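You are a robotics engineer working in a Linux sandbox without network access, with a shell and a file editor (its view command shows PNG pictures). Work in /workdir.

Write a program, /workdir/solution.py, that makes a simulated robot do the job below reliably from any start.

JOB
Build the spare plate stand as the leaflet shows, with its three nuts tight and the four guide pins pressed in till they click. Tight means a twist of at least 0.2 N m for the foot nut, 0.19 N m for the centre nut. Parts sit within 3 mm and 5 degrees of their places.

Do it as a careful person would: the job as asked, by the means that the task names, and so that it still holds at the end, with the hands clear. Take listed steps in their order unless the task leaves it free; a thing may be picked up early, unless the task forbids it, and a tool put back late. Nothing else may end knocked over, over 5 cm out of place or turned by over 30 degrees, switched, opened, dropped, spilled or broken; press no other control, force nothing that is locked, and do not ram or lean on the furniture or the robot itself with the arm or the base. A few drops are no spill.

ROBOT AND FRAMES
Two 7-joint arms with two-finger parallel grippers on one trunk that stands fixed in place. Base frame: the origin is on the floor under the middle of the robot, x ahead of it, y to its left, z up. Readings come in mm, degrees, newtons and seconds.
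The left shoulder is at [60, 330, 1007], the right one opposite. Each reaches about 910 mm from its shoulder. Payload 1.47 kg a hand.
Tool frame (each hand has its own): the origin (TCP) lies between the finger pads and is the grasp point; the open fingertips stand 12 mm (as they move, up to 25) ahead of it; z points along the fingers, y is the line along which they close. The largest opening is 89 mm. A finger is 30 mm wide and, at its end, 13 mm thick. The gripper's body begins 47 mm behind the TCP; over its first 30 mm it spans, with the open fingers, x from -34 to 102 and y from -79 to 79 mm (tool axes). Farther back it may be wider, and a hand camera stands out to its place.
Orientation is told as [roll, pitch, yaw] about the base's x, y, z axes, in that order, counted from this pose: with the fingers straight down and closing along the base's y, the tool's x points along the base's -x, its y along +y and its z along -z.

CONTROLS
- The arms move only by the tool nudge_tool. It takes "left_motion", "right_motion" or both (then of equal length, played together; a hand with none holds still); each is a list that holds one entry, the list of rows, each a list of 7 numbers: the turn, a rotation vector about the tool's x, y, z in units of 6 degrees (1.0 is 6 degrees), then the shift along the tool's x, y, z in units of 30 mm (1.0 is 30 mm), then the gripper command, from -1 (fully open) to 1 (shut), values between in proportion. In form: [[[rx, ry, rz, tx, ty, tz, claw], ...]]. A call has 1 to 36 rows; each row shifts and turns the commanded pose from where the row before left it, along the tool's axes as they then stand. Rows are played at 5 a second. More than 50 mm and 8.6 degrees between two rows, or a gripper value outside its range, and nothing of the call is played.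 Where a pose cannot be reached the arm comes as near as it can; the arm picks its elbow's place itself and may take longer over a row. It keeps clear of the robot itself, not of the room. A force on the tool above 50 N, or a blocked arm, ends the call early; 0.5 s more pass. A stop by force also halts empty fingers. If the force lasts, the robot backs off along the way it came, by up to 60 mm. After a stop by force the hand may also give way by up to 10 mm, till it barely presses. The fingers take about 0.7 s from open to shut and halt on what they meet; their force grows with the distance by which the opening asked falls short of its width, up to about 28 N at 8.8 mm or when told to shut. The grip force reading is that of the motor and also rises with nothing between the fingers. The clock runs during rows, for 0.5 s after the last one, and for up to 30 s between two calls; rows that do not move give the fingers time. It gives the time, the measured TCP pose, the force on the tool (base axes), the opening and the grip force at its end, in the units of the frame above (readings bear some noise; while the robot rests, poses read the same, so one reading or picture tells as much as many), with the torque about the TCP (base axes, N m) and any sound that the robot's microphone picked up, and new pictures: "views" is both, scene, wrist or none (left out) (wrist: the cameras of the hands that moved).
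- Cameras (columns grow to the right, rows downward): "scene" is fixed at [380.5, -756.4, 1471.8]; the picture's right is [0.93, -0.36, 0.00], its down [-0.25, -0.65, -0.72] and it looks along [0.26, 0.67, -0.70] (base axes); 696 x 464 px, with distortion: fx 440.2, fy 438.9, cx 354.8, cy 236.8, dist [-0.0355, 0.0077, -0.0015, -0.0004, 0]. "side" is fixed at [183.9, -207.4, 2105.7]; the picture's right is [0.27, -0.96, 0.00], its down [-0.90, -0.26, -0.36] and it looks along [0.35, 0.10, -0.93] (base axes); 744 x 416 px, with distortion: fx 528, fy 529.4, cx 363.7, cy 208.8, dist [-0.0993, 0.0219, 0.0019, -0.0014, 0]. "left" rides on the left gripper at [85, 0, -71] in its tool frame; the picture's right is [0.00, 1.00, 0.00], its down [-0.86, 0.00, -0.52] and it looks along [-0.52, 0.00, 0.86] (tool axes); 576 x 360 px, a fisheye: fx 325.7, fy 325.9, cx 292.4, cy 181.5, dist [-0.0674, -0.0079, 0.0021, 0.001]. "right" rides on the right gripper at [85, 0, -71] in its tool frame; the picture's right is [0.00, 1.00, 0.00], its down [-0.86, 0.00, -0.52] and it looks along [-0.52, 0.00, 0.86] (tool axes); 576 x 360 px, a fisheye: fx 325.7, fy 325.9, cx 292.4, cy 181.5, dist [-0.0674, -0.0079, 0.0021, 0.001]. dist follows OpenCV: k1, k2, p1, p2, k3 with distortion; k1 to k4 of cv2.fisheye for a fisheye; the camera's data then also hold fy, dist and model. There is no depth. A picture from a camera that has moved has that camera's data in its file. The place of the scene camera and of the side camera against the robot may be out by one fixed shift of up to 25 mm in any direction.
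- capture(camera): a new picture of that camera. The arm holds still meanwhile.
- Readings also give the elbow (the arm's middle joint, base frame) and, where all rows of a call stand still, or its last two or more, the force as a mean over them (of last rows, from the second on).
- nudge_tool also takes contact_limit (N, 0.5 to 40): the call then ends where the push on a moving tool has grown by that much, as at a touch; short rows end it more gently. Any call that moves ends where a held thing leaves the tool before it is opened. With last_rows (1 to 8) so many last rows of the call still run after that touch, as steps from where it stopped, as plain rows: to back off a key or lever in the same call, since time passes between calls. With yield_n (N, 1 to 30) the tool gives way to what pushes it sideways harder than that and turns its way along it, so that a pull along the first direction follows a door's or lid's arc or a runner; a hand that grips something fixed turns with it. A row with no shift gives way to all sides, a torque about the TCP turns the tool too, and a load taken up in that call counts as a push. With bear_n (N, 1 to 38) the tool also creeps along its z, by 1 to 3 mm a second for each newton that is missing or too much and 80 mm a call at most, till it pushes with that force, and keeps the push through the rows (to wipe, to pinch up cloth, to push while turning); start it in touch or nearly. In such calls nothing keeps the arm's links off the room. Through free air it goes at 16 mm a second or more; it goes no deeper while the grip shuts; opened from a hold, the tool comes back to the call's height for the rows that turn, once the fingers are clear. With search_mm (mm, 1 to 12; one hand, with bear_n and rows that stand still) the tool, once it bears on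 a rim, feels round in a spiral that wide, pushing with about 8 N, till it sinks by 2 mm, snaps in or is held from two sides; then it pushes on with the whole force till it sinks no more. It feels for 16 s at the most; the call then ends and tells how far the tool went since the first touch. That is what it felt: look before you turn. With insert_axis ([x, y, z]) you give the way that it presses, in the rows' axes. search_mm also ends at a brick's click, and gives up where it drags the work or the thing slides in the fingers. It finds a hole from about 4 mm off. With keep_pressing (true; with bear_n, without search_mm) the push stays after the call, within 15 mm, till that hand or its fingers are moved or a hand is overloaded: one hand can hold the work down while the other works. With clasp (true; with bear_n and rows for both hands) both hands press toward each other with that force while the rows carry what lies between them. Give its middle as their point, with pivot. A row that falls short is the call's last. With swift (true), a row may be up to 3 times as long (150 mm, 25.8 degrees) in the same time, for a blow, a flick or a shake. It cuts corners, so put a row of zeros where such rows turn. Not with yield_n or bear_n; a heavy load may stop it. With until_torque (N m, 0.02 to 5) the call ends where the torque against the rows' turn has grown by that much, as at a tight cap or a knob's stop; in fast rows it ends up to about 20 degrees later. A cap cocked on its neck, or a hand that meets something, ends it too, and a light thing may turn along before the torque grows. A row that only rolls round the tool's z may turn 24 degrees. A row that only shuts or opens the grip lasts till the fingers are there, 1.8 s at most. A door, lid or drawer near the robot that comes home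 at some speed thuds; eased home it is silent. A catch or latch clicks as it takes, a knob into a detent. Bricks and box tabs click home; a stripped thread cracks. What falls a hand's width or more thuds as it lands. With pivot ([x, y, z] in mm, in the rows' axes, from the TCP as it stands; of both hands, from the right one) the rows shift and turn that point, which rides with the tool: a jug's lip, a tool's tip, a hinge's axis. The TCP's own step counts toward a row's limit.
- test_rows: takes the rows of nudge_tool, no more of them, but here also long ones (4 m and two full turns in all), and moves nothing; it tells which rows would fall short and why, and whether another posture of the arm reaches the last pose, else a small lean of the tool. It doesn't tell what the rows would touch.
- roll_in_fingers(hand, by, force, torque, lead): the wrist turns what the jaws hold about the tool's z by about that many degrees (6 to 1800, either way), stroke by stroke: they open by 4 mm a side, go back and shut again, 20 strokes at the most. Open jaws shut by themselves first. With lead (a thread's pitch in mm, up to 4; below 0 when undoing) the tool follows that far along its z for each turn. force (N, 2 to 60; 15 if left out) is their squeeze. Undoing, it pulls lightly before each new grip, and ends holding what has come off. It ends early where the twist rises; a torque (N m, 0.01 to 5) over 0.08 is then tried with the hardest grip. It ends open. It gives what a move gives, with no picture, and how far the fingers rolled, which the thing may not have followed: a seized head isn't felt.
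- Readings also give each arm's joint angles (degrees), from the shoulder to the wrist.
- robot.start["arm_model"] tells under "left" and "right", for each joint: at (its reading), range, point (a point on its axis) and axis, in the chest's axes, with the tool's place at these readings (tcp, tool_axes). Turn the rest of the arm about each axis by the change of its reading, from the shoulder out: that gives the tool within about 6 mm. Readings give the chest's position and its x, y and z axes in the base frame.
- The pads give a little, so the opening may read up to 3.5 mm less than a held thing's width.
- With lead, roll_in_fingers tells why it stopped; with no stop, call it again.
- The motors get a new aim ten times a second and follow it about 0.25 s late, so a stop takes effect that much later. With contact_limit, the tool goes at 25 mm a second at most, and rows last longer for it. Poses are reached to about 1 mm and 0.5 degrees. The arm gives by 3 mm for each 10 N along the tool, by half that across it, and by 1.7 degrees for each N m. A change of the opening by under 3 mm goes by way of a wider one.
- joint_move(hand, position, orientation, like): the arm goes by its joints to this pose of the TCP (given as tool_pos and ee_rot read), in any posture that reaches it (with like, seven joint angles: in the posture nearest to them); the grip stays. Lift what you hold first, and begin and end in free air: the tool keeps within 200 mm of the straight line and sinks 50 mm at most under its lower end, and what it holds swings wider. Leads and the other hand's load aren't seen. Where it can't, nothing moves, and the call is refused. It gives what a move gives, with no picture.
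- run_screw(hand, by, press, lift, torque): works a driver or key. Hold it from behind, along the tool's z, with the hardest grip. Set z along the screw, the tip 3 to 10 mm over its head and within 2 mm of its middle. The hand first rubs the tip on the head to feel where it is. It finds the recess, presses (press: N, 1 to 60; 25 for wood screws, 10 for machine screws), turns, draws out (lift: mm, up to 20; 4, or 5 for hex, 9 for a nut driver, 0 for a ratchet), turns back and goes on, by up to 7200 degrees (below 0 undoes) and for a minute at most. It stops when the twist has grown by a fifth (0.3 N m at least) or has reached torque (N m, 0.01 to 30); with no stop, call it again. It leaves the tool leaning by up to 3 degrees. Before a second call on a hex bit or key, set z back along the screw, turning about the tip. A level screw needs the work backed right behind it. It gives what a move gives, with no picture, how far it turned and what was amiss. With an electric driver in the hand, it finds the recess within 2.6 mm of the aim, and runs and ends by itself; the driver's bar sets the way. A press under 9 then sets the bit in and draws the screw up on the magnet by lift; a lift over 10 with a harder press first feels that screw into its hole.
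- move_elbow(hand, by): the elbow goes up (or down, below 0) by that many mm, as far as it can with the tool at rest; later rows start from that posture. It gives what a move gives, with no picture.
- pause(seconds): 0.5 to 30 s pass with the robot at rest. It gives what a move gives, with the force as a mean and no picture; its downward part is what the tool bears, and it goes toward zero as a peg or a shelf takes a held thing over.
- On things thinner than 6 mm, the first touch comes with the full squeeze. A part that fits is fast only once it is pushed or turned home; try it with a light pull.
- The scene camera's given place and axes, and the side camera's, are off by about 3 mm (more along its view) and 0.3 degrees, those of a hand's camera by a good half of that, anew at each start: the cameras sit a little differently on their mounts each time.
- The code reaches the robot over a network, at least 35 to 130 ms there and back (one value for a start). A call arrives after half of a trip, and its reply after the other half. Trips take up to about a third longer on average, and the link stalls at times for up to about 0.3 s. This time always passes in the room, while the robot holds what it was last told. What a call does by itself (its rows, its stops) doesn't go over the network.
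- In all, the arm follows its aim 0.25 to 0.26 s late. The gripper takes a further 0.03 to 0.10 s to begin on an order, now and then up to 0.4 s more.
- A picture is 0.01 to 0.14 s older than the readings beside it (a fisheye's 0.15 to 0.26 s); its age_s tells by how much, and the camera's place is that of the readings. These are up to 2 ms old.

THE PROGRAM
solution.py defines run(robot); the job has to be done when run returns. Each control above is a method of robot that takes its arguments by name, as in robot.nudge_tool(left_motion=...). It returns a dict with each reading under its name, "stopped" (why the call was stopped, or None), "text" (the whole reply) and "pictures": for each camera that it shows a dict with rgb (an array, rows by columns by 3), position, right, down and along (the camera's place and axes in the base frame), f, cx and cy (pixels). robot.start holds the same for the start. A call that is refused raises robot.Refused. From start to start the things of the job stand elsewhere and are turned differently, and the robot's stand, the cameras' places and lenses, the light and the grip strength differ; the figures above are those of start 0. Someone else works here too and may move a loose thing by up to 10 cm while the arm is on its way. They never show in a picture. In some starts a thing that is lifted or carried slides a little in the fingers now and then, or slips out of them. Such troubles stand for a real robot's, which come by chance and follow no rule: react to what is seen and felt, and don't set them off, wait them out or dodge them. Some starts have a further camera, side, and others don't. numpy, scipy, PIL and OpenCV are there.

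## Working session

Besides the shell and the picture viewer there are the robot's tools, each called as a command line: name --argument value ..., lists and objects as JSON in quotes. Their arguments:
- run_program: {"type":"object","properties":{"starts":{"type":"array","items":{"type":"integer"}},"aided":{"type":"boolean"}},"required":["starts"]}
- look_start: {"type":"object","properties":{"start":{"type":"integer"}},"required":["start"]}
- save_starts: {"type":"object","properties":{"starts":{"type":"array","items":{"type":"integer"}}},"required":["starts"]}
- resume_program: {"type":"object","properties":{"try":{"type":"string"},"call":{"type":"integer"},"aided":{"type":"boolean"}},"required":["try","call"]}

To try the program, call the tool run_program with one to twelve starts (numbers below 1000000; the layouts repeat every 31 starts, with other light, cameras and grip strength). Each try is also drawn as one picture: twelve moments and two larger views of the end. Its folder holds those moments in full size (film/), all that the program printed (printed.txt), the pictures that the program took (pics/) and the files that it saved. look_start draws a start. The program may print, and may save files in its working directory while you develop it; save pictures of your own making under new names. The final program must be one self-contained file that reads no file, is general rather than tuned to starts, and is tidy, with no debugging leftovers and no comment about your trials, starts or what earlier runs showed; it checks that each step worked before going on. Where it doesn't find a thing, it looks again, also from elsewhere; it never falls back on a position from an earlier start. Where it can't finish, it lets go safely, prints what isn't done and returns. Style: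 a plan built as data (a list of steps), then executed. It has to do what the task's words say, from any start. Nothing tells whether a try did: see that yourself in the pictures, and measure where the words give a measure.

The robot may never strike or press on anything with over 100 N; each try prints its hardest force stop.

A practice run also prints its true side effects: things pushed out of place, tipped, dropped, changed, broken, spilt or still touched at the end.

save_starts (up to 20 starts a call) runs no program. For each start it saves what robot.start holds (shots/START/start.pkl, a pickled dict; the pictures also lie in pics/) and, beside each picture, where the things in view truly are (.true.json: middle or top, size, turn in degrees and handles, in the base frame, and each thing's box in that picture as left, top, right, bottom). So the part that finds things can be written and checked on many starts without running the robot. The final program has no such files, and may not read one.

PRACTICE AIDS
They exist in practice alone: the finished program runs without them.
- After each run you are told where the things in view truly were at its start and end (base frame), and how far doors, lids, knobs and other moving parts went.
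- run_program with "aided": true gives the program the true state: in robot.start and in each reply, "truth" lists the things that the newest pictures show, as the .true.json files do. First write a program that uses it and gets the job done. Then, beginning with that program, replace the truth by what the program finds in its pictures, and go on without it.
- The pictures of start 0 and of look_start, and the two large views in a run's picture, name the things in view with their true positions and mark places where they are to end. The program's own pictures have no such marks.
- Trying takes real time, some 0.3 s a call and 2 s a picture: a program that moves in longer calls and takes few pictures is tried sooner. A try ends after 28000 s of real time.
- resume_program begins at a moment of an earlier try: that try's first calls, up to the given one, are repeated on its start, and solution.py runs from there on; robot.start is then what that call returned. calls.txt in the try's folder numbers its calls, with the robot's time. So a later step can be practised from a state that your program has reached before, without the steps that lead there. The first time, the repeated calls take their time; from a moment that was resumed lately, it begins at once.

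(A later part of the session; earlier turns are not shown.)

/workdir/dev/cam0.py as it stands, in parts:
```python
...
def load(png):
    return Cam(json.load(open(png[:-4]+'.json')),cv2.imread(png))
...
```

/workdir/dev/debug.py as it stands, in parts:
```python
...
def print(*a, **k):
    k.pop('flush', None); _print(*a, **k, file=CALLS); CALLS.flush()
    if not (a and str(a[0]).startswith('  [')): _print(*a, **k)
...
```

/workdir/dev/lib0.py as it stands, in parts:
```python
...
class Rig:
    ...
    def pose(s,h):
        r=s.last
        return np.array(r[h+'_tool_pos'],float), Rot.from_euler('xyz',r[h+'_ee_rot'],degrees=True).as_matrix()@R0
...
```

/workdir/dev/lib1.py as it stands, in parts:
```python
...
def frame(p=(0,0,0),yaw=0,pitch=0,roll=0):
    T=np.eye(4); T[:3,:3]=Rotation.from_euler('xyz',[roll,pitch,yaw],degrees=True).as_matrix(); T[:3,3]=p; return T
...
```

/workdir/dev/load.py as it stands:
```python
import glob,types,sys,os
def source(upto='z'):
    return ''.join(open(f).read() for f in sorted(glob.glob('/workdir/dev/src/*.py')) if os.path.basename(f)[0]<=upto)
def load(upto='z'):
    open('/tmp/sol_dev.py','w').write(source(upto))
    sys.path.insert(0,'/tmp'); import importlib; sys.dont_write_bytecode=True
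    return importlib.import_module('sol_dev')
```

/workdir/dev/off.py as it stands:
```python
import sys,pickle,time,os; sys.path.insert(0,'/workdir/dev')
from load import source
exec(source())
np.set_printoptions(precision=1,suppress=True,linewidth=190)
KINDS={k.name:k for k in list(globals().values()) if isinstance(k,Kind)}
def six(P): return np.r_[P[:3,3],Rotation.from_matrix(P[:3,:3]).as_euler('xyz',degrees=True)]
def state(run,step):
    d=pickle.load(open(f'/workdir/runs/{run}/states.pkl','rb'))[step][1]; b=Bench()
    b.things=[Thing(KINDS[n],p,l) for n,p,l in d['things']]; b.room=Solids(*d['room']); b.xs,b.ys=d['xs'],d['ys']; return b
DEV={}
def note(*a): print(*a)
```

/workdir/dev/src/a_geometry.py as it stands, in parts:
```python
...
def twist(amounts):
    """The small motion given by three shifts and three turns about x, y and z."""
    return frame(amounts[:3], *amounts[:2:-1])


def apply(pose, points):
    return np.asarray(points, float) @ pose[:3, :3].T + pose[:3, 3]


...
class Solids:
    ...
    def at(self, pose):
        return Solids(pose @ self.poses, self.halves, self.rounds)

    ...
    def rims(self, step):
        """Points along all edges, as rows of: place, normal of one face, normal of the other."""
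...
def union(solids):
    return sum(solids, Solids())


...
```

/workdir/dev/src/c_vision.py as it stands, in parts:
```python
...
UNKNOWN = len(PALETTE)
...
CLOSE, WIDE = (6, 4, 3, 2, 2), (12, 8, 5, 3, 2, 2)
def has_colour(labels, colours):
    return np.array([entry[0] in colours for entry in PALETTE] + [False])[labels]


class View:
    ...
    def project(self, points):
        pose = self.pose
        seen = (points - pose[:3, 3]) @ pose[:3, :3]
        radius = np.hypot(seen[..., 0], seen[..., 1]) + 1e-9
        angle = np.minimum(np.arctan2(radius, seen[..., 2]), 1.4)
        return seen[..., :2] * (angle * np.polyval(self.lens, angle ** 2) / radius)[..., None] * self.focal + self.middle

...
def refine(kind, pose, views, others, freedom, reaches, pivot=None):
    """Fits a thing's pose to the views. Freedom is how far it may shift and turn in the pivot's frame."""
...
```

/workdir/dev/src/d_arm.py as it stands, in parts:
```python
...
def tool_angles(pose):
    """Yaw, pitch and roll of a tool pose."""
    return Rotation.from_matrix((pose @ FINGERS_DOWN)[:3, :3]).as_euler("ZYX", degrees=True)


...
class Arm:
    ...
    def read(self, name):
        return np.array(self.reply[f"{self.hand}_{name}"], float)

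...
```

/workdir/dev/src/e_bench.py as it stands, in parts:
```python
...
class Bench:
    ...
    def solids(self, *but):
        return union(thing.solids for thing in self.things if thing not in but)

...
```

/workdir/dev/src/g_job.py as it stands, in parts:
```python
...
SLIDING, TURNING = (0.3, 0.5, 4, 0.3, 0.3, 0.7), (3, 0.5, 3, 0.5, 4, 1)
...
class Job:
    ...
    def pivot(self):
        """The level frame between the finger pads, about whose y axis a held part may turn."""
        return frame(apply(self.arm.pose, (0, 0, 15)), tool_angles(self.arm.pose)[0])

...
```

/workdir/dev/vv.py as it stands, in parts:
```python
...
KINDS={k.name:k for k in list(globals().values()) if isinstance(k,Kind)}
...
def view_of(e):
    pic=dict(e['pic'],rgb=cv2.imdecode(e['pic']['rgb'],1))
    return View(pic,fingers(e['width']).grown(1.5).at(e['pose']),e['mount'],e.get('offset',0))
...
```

```bash
cd /workdir && export OMP_NUM_THREADS=1 && cat dev/vt.py | head -60; python dev/vv.py 026_start19 725 729 732 744 2>&1 | tail -3
```

```text
import sys; sys.path.insert(0,'/workdir/dev')
from load import load; load(globals().get('UPTO','c'))
from sol_dev import *
import pickle,time
np.set_printoptions(precision=2,suppress=True,linewidth=170)
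def fingers(w): return union(block((-16,16),(s*w/2,s*(w/2+15)),(-25,15))+block((-16,16),(s*w/2,s*(w/2+32)),(-50,-15)) for s in(1,-1))
names={'stand base':BASE,'stand column':COLUMN,'stand slide':SLIDE,'nest carrier':CARRIER,'nest rail':RAIL,'foot nut':FOOT_NUT,'centre nut':CENTRE_NUT,'guide pin':PIN,'parts holder':HOLDER,'wooden rest':REST,'leaflet':LEAFLET}
def tpose(t): return frame(t['centre'][:2]+[t['foot_top_z'][0]],t['yaw'])
def overlay(v,kind,P,size=420,others=None,dots=True):
    px=v.project(apply(P,kind.skin)); lo,hi=px.min(0)-8,px.max(0)+8; c=(lo+hi)/2; sc=min(size/(hi-lo).max(),10)
    M=np.array([[sc,0,size/2-sc*c[0]],[0,sc,size/2-sc*c[1]]])
    im=cv2.warpAffine(np.clip((v.image**2-4),0,255).astype(np.uint8)[...,::-1],M,(size,size),flags=cv2.INTER_CUBIC).copy()
    pts,_=outline(kind,P,v,others or Solids())
    if dots:
      for p in v.project(apply(P,pts)): cv2.circle(im,tuple(np.round((M@np.r_[p,1])*16).astype(int)),14,(255,0,255) if kind not in(PIN,) else (255,255,0),-1,cv2.LINE_AA,4)
    return im
def sheet(ims,cols,f='/tmp/a.png'):
    ims=list(ims)
    while len(ims)%cols: ims.append(ims[0]*0)
    cv2.imwrite(f,np.vstack([np.hstack(ims[i:i+cols]) for i in range(0,len(ims),cols)]))
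def loadrun(run):
    out,tr=pickle.load(open(f'/workdir/runs/{run}/data.pkl','rb'))
    V=[(o[0],o[1],View(o[2],fingers(o[4]).at(o[3]),np.eye(4))) for o in out]
    B=tpose([t for t in tr if t['name']=='stand base'][0])
    for h in HANDS:
        m,P,sup=calibrate(B,[v for t,hh,v in V if hh==h and t=='cal'],Solids())
        for t,hh,v in V:
            if hh==h: v.mount=m
    return V,tr,P
```

View /tmp/a.png

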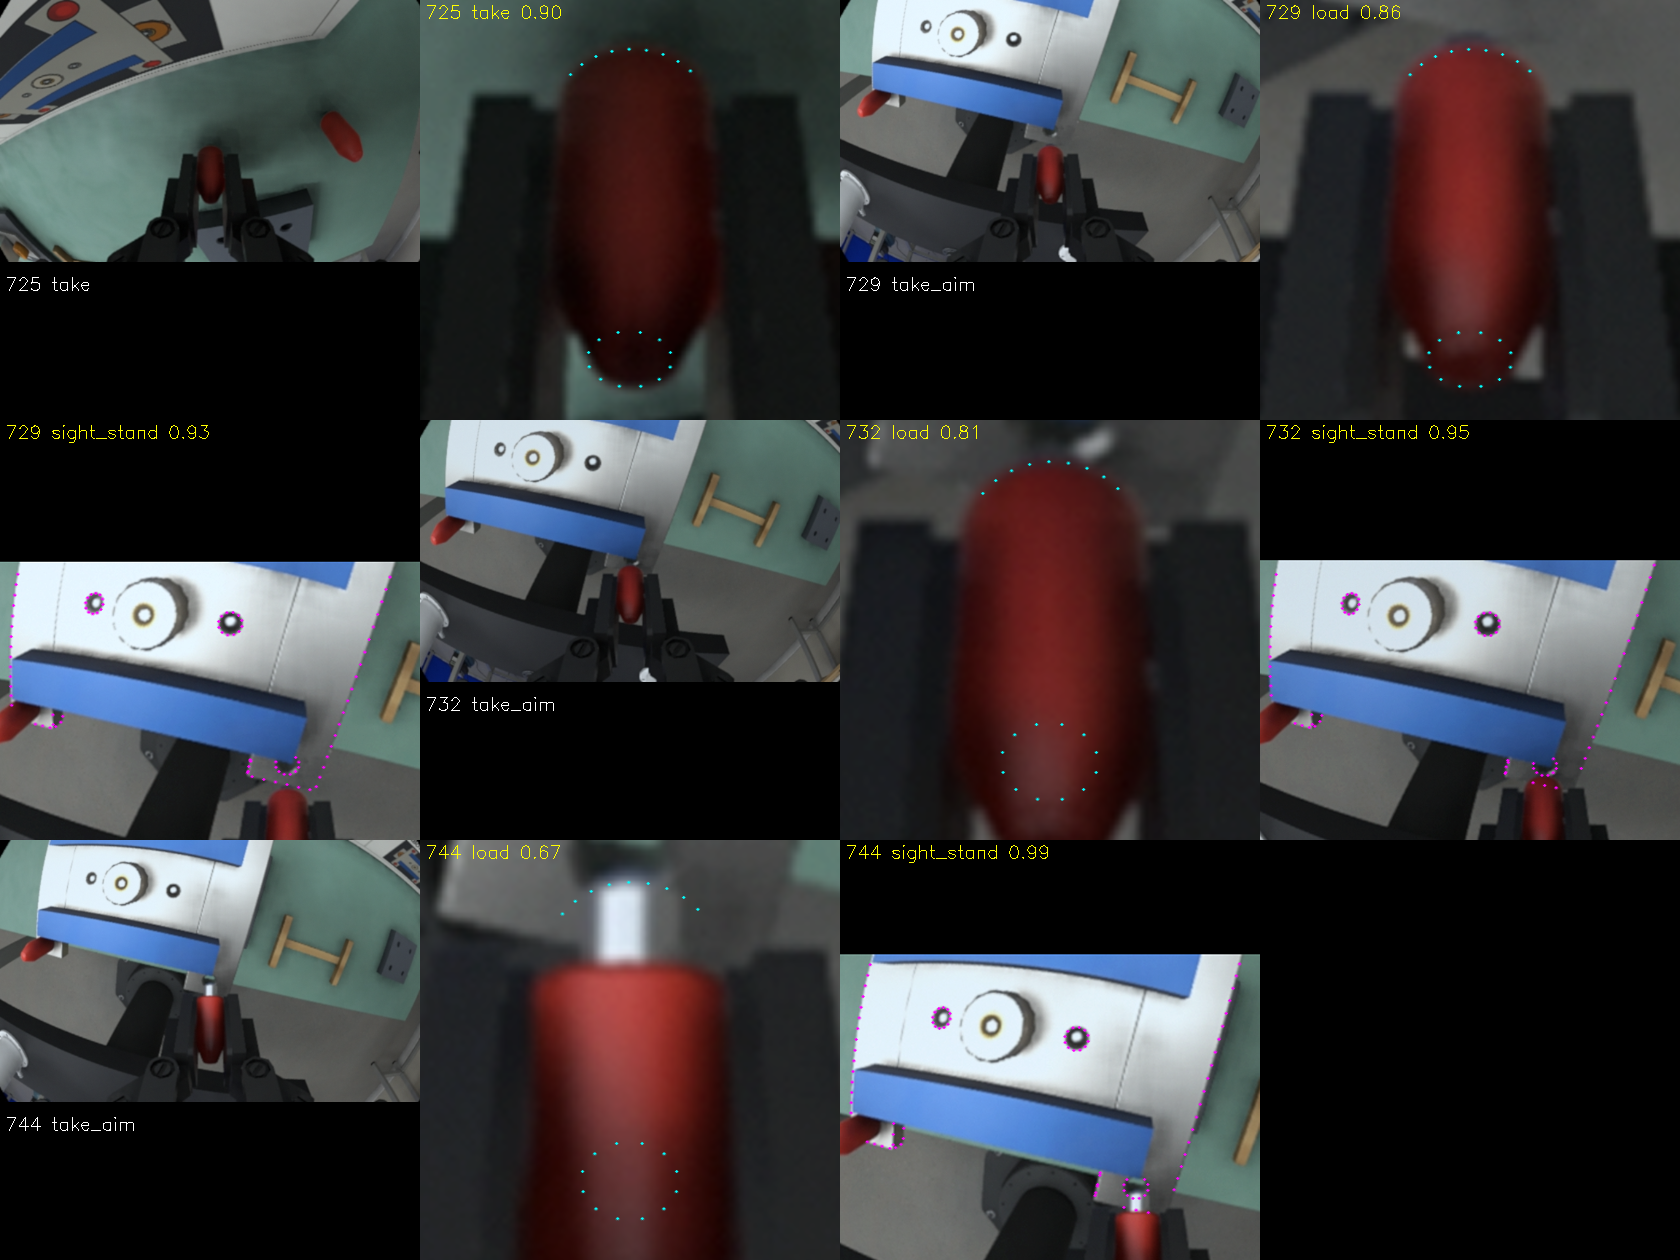

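```bash
cd /workdir && awk '/\[805 1541\]/{p=1} /STEP 18/{p=0} p' runs/026_start19/trace.txt | grep "^  \[" | grep -v "stand 0\|sight_stand" | sed -E 's/ +/ /g' | cut -c1-200; cat dev/slips.py; ls runs/*/views.pkl | wc -l
```

```text
 [805 1541] fit still_there fit guide pin [ 623.28 -467.26 739.97 -0.17 0.14 -0.3 ] change [ 0. 0.01 -0. 0. 0. -0. ] sup 0.0
 [805 1541] fit still_there fit guide pin [ 623.17 -467.21 739.97 -0.17 0.14 -0.3 ] change [-0.11 0.06 -0. 0. 0. -0. ] sup 0.0
 [811 1551] discover find_stand 2 ['base'] -> cpu 1.25
 [811 1551] STEP 17 press in guide pin 3
 [823 1568] fit examine confirm guide pin [ 477.9 -136.5 908.57 0.01 -0.01 89.72] change [ 0. 0. 0. 0. 0. -0.] sup 0.0
 [823 1568] confirm guide pin 0.0 0.0 [nan nan nan]
 [823 1568] discover examine 3 ['guide pin'] -> guide pin lying down [ 655. -481. 740. 0. 0. 158.] cpu 5.97
 [823 1568] plan fit right guide pin [ 626.38 -535.31 740. 0. 0. 0. ] lean 10.0 cost 1.18 goal [ 477.9 -136.5 904.57] cpu 0.25
 [826 1578] fit still_there fit guide pin [ 626.02 -535.64 740. 0. 0. 0. ] change [-0.36 -0.33 0. 0. 0. 0. ] sup 0.96
 [830 1583] fit still_there fit guide pin [ 626.13 -535.82 740. 0. 0. 0. ] change [ 0.11 -0.18 0. 0. 0. 0. ] sup 1.0
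 [834 1586] fit carry_out take guide pin [ 625.96 -536.25 740. -0.08 0.02 -0.42] change [-0.1 -0.16 0. 0.01 -0.01 -0. ] sup 0.9
 [838 1593] load guide pin change [-0.05 -0.05 -0.62 -0. 0.04 0.01] sup 0.95 mid [ 477.81 -135.82 953.98] ([478.0, -135.0, 955.0], -138.0, 0)
 [841 1597] load guide pin change [-0.04 -0.07 -0.4 -0.01 0.03 0.01] sup 0.85 mid [ 478.09 -138.21 942. ] ([478.0, -138.0, 943.0], -138.0, 0)
 [845 1603] height 5.84
 [846 1605] height bear 4.83
 [847 1608] pressed 16 -0.43 1
 [852 1612] fit set_in confirm guide pin [ 478.06 -136.98 904.56 -0. -0.03 89.68] change [-0.32 -0.17 0.02 0.01 -0.01 -0. ] sup 1.0
 [852 1612] confirm guide pin 1.0 0.33 [0.84]
import sys,glob
exec(open('/workdir/dev/off.py').read())
N={'column':'stand column','slide':'stand slide','carrier':'nest carrier','rail':'nest rail','foot nut':'foot nut','centre nut':'centre nut','guide pin':'guide pin'}
for run in sys.argv[1:]:
    try: L=pickle.load(open(run+'/views.pkl','rb'))
    except Exception: continue
    ref=None
    for e in L:
        ld=[t for t in e['things'] if t[3]]
        if not ld or not e['truth']: ref=None; continue
        k=KINDS[ld[0][0]]; tr=[t for t in e['truth'] if t['name']==N[k.name]]
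        if not tr: continue
        t=min(tr,key=lambda t:norm(t['centre']-e['pose'][:3,3])); rel=apply(inv(e['pose']),t['centre']); yaw=wrap(t['yaw']-tool_angles(e['pose'])[0])
        if e['by']=='take' or ref is None: ref=(rel,yaw,t['tilt']); continue
        d=rel-ref[0]
        if norm(d)>1.9 or abs(wrap(yaw-ref[1]))>2.5:
            print(run.split('/')[-1],e['call'],k.name,'tool',d,'world',e['pose'][:3,:3]@d,'lean %.0f'%tool_angles(e['pose'])[1],'yaw %.0f'%wrap(yaw-ref[1]),'tilt',ref[2],t['tilt']); ref=(rel,yaw,t['tilt'])
45
```

```bash
cd /workdir && export OMP_NUM_THREADS=1; awk '/STEP 18/{p=1} /STEP 19/{p=0} p' runs/026_start19/trace.txt | grep "^  \[" | grep -v "stand 0\|sight_stand" | sed -E 's/ +/ /g' | cut -c1-200; python dev/slips.py runs/01[4-9]* runs/02* 2>&1 | cut -c1-150
```

```text
 [852 1612] STEP 18 press in guide pin 4
 [852 1612] plan stage right guide pin lying down [ 655.28 -481.06 740. 0. 0. 158.46] lean 25.0 cost 4.31 goal [441.77 97.77 740. ] cpu 36.94
 [855 1647] fit still_there fit guide pin lying down [ 655.26 -481.24 740. 0. 0. 158.54] change [-0.02 -0.19 0. 0. 0. 0.08] sup 0.82
 [855 1647] fit still_there fit guide pin lying down [ 655.15 -481.22 740. 0. 0. 158.68] change [-0.13 -0.16 0. 0. 0. 0.22] sup 0.81
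 [859 1652] fit still_there fit guide pin lying down [ 655.28 -481.61 740. 0. 0. 158.64] change [ 0.02 -0.36 0. 0. 0. 0.11] sup 0.68
 [859 1652] fit still_there fit guide pin lying down [ 655.29 -481.69 740. 0. 0. 159.22] change [ 0.03 -0.45 0. 0. 0. 0.69] sup 0.71
 [863 1655] fit carry_out take guide pin lying down [ 654.67 -482.54 740. -0.34 -0.03 158.58] change [-0.31 -0.19 -0.01 -0.01 0.04 -0.09] sup 0.76
 [867 1665] load guide pin lying down change [ 0.01 -0.08 0.33 -0.01 -0.01 -0.09] sup 0.71 mid [440.69 98.52 792.62]
 [874 1672] fit still_there fit guide pin lying down [443.19 97.04 740. 0. 0. 179.81] change [ 1.42 -0.73 0. 0. 0. -0.19] sup 0.86
 [874 1672] plan tip right guide pin lying down [443.19 97.04 740. 0. 0. 179.81] lean -25.0 cost 4.43 goal [440.21 66.59 759.3 ] cpu 4.46
 [878 1685] fit still_there fit guide pin lying down [442.89 97.81 740. 0. 0. 179.39] change [-0.3 0.77 0. 0. 0. -0.42] sup 0.94
 [882 1690] fit still_there fit guide pin lying down [442.37 97.8 740. 0. 0. 179.15] change [-0.52 -0.01 0. 0. 0. -0.23] sup 0.91
 [886 1693] fit carry_out take guide pin lying down [442.68 98.76 740.01 0.26 -0.03 179.44] change [0.3 0.12 0.01 0.01 0.03 0.07] sup 0.6
 [891 1705] load guide pin lying down change [ 0.04 0.31 -1.88 -0.01 -0.01 -0.11] sup 0.9 mid [438.23 72.96 802.51]
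 [898 1713] fit still_there fit guide pin [434.12 68.64 740. 0. 0. -45. ] change [-1.28 -2.76 0. 0. 0. -0. ] sup 0.96
 [898 1713] plan fit right guide pin [434.12 68.64 740. 0. 0. -45. ] lean 0.0 cost 0.34 goal [ 578.38 -137.36 904.53] cpu 0.21
 [901 1720] fit still_there fit guide pin [434.42 68.8 740. 0. 0. -45. ] change [ 0.3 0.17 0. 0. 0. -0. ] sup 0.94
 [905 1725] fit still_there fit guide pin [434.62 68.62 740. 0. 0. -45. ] change [ 0.2 -0.18 0. 0. 0. -0. ] sup 0.92
 [909 1728] fit carry_out take guide pin [434.86 68.6 739.99 0.02 -0.09 -44.9 ] change [ 0.05 0.09 -0.01 -0. 0.01 -0. ] sup 0.9
 [913 1735] load guide pin change [-0.02 0.19 0.41 -0.01 0.01 0.05] sup 1.0 mid [ 576.35 -138.61 955.19] ([576.0, -138.0, 955.0], -158.0, 0)
 [916 1738] load guide pin change [-0. 0.11 0.28 0. 0.01 0.03] sup 1.0 mid [ 578.06 -137.73 940.87] ([578.0, -138.0, 941.0], -158.0, 0)
 [918 1740] height 8.67
 [919 1742] height bear 5.62
 [920 1745] height bear 5.18
 [921 1747] pressed 16 -0.1 1
 [926 1752] fit set_in confirm guide pin [ 578.22 -136.75 904.49 0.02 0.01 89.58] change [ 0.11 0.22 -0.04 -0.02 0.01 0. ] sup 0.94
 [926 1752] confirm guide pin 0.94 0.24 [0.74]
017_start14 86 slide tool [-0.2 -0.7  4.3] world [ 0.7  0.2 -4.3] lean 1 yaw -0 tilt 0 1
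018_start14 374 guide pin tool [-0.6 -0.8  2. ] world [-0.7  0.6 -2. ] lean 0 yaw -2 tilt 0 0
019_start45 190 slide tool [ 0.6  0.1 -2.6] world [-0.1 -0.6  2.6] lean -1 yaw 0 tilt 0 0
019_start45 208 slide tool [ 2.4 -0.2 -7. ] world [ 0.1 -3.2  6.7] lean -6 yaw -0 tilt 0 25
019_start45 221 slide tool [-2.1  0.7 -7.4] world [-0.7  2.1  7.3] lean 0 yaw 0 tilt 25 49
019_start45 230 slide tool [-0.7 -0.7  8.9] world [ 0.7  0.6 -8.9] lean 0 yaw 0 tilt 49 19
019_start45 240 slide tool [ 0.3 -0.1 -9.3] world [ 0.1 -0.2  9.3] lean 0 yaw 1 tilt 19 49
019_start45 263 carrier tool [ 1.3 -1.4 -1.8] world [-1.4  1.3  1.8] lean 0 yaw -0 tilt 0 1
019_start45 266 carrier tool [  2.8  -0.  -14.3] world [-0.2  2.5 14.4] lean 1 yaw -0 tilt 1 14
019_start45 276 carrier tool [ 12.5  -0.5 -22.5] world [-0.5 10.  23.7] lean 6 yaw 0 tilt 14 18
019_start45 284 carrier tool [ 1.2 -0.6 -2.9] world [-0.6  1.1  3. ] lean 1 yaw 0 tilt 18 19
019_start45 293 carrier tool [0.5 1.9 2.1] world [ 1.9  0.5 -2.1] lean 0 yaw -5 tilt 19 21
019_start47 92 column tool [2.3 0.1 0.2] world [-0.1 -2.3  0. ] lean 5 yaw 0 tilt 0 0
019_start47 99 column tool [-2.4  0.5 26.5] world [ -0.6  -0.1 -26.6] lean 5 yaw 0 tilt 0 0
019_start47 106 column tool [-6.1 -0.4 10.2] world [  0.4   4.2 -11.1] lean 10 yaw 0 tilt 0 0
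020_start3 477 carrier tool [-0.9  0.3  3.1] world [ 0.3 -0.3 -3.2] lean 10 yaw -1 tilt 0 4
021_start3 277 guide pin tool [0.2 1.6 1.5] world [ 1.7 -0.  -1.4] lean 7 yaw -2 tilt 0 0
021_start5 306 guide pin tool [ 1.1 -0.2  1.9] world [ 1.2  0.5 -1.7] lean 8 yaw -3 tilt 0 1
021_start7 273 centre nut tool [-0.5  0.8  0.1] world [-0.8 -0.5 -0.3] lean 25 yaw -3 tilt 0 0
022_start3 383 guide pin tool [0.1 1.1 1.6] world [ 1.2  0.  -1.6] lean 8 yaw -1 tilt 1 1
026_start13 281 foot nut tool [ 1.4 -0.3 -1.6] world [ 0.3 -1.8  1.1] lean -18 yaw 0 tilt 0 1
026_start19 744 guide pin tool [-3.1  0.4 -6. ] world [-3.8 -1.4  5.4] lean 9 yaw -10 tilt 0 45
026_start19 756 guide pin tool [-3.4 -0.5  2. ] world [-3.1 -0.3 -2.5] lean 9 yaw -62 tilt 45 87
026_start19 766 guide pin tool [-0.5  0.1 -0.3] world [-0.5 -0.2 -0. ] lean 34 yaw -81 tilt 87 113
Traceback (most recent call last):
  File "/workdir/dev/slips.py", line 11, in <module>
    k=KINDS[ld[0][0]]; tr=[t for t in e['truth'] if t['name']==N[k.name]]
                                                               ~^^^^^^^^
KeyError: 'guide pin lying down'
```

```bash
cd /workdir && export OMP_NUM_THREADS=1; cat > dev/h1.py <<'EOF'
# collect in-hand sightings with truth
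import sys,glob
sys.argv=sys.argv[:1]
exec(open('/workdir/dev/vv.py').read())
N={'column':'stand column','slide':'stand slide','carrier':'nest carrier','rail':'nest rail','foot nut':'foot nut','centre nut':'centre nut','guide pin':'guide pin'}
out=[]
for run in sorted(glob.glob('/workdir/runs/0[2-9]*')+glob.glob('/workdir/runs/01[7-9]*')):
    try: L=pickle.load(open(run+'/views.pkl','rb'))
    except Exception: continue
    ref=None
    for e in L:
        if not e['truth']: continue
        if e['by']=='take' and e.get('fits'):
            n,p0,P,s,who=e['fits'][-1]; ref=None
            if n in N:
                tr=[t for t in e['truth'] if t['name']==N[n]]
                if tr: ref=dict(run=run.split('/')[-1],kind=n,take=e,P=P,sup=s,truth=min(tr,key=lambda t:norm(t['centre']-P[:3,3])),seen=[]); out.append(ref)
        elif ref and any(t[3] for t in e['things']):
            tr=[t for t in e['truth'] if t['name']==N[ref['kind']] and norm(t['centre']-e['pose'][:3,3])<90]
            if tr: ref['seen'].append((e,min(tr,key=lambda t:norm(t['centre']-e['pose'][:3,3]))))
pickle.dump(out,open('/tmp/held.pkl','wb'))
import collections
print(collections.Counter(r['kind'] for r in out for s in r['seen']))
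EOF
python dev/h1.py; ls -la /tmp/held.pkl
```

```text
Counter({'guide pin': 239, 'foot nut': 151, 'carrier': 100, 'slide': 83, 'column': 73, 'rail': 63, 'centre nut': 47})
-rw-r--r-- 1 agent agent 267656219 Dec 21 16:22 /tmp/held.pkl
```

```bash
cd /workdir && export OMP_NUM_THREADS=1; cat > dev/h2.py <<'EOF'
import sys,glob
part=int(sys.argv[1]); sys.argv=sys.argv[:1]
exec(open('/workdir/dev/vv.py').read())
H=pickle.load(open('/tmp/held.pkl','rb'))[part::2]
def sil(view,solids):
    c=np.zeros_like(view.labels)
    for solid in solids: cv2.fillConvexPoly(c, cv2.convexHull(np.round(view.project(solid.rims(4)[:, 0])).astype(np.int32)), 1)
    return (c>0)&(view.labels!=UNKNOWN)
def iou(view,kind,P,region):
    m=sil(view,kind.solids.at(P)); own=has_colour(view.labels,kind.colours)&(region|m)
    return (own&m).sum()/max((own|m).sum(),1)
res=[]; t0=time.time()
SL,FR=(0.3, 0.5, 4, 0.3, 0.3, 0.7),(1.5,0.5,4,0.3,2,0.7)
for r in H:
    k=KINDS[r['kind']]; e0=r['take']; grasp=inv(r['P'])@e0['pose']; v0=view_of(e0)
    reg=cv2.dilate(np.uint8(sil(v0,k.solids.at(r['P']))),np.ones((41,41)))>0
    i0=iou(v0,k,r['P'],reg)
    rel0=apply(inv(e0['pose']),r['truth']['centre'])-apply(inv(e0['pose']),apply(r['P'],(0,0,k.height/2)))
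    for e,t in r['seen'][:6]:
        v=view_of(e); pose=e['pose']; pivot=frame(apply(pose,(0,0,15)),tool_angles(pose)[0])
        others=union(KINDS[n].solids.at(p) for n,p,l,ld in e['things'] if not ld)
        trials=[('s0',(0,)*6,SL),('f0',(0,)*6,FR),('s5',(0,0,-5,0,0,0),SL),('s10',(0,0,-10,0,0,0),SL)]
        trials+=[(f't{p}',(a,0,-f,0,p,0),TURNING) for p in (0,8,-8,16,-16,26,-26) for a,f in ((0,0),(0,-5),(0,7))]
        rows=[]
        for name,ch,fr in trials:
            guess=pivot@twist(ch)@inv(pivot)@pose@inv(grasp)
            P,s=refine(k,guess,[v],others,fr,WIDE,pivot)
            mid=apply(P,(0,0,k.height/2))+pose[:3,:3]@rel0
            rows.append((name,s,iou(v,k,P,reg),pivot[:3,:3].T@(mid-t['centre']),np.degrees(np.arccos(P[2,2]))))
        g=pose@inv(grasp); mid=apply(g,(0,0,k.height/2))+pose[:3,:3]@rel0
        res.append(dict(run=r['run'],call=e['call'],kind=r['kind'],sup0=r['sup'],iou0=i0,tilt=t['tilt'],rows=rows,raw=(pivot[:3,:3].T@(mid-t['centre']),np.degrees(np.arccos(g[2,2])),iou(v,k,g,reg)),lean=tool_angles(grasp)[1]))
    pickle.dump(res,open(f'/tmp/h2_{part}.pkl','wb'))
print(len(res),time.time()-t0)
EOF
(timeout 570 python dev/h2.py 0 & timeout 570 python dev/h2.py 1; wait)
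```

```text
(no output)
```

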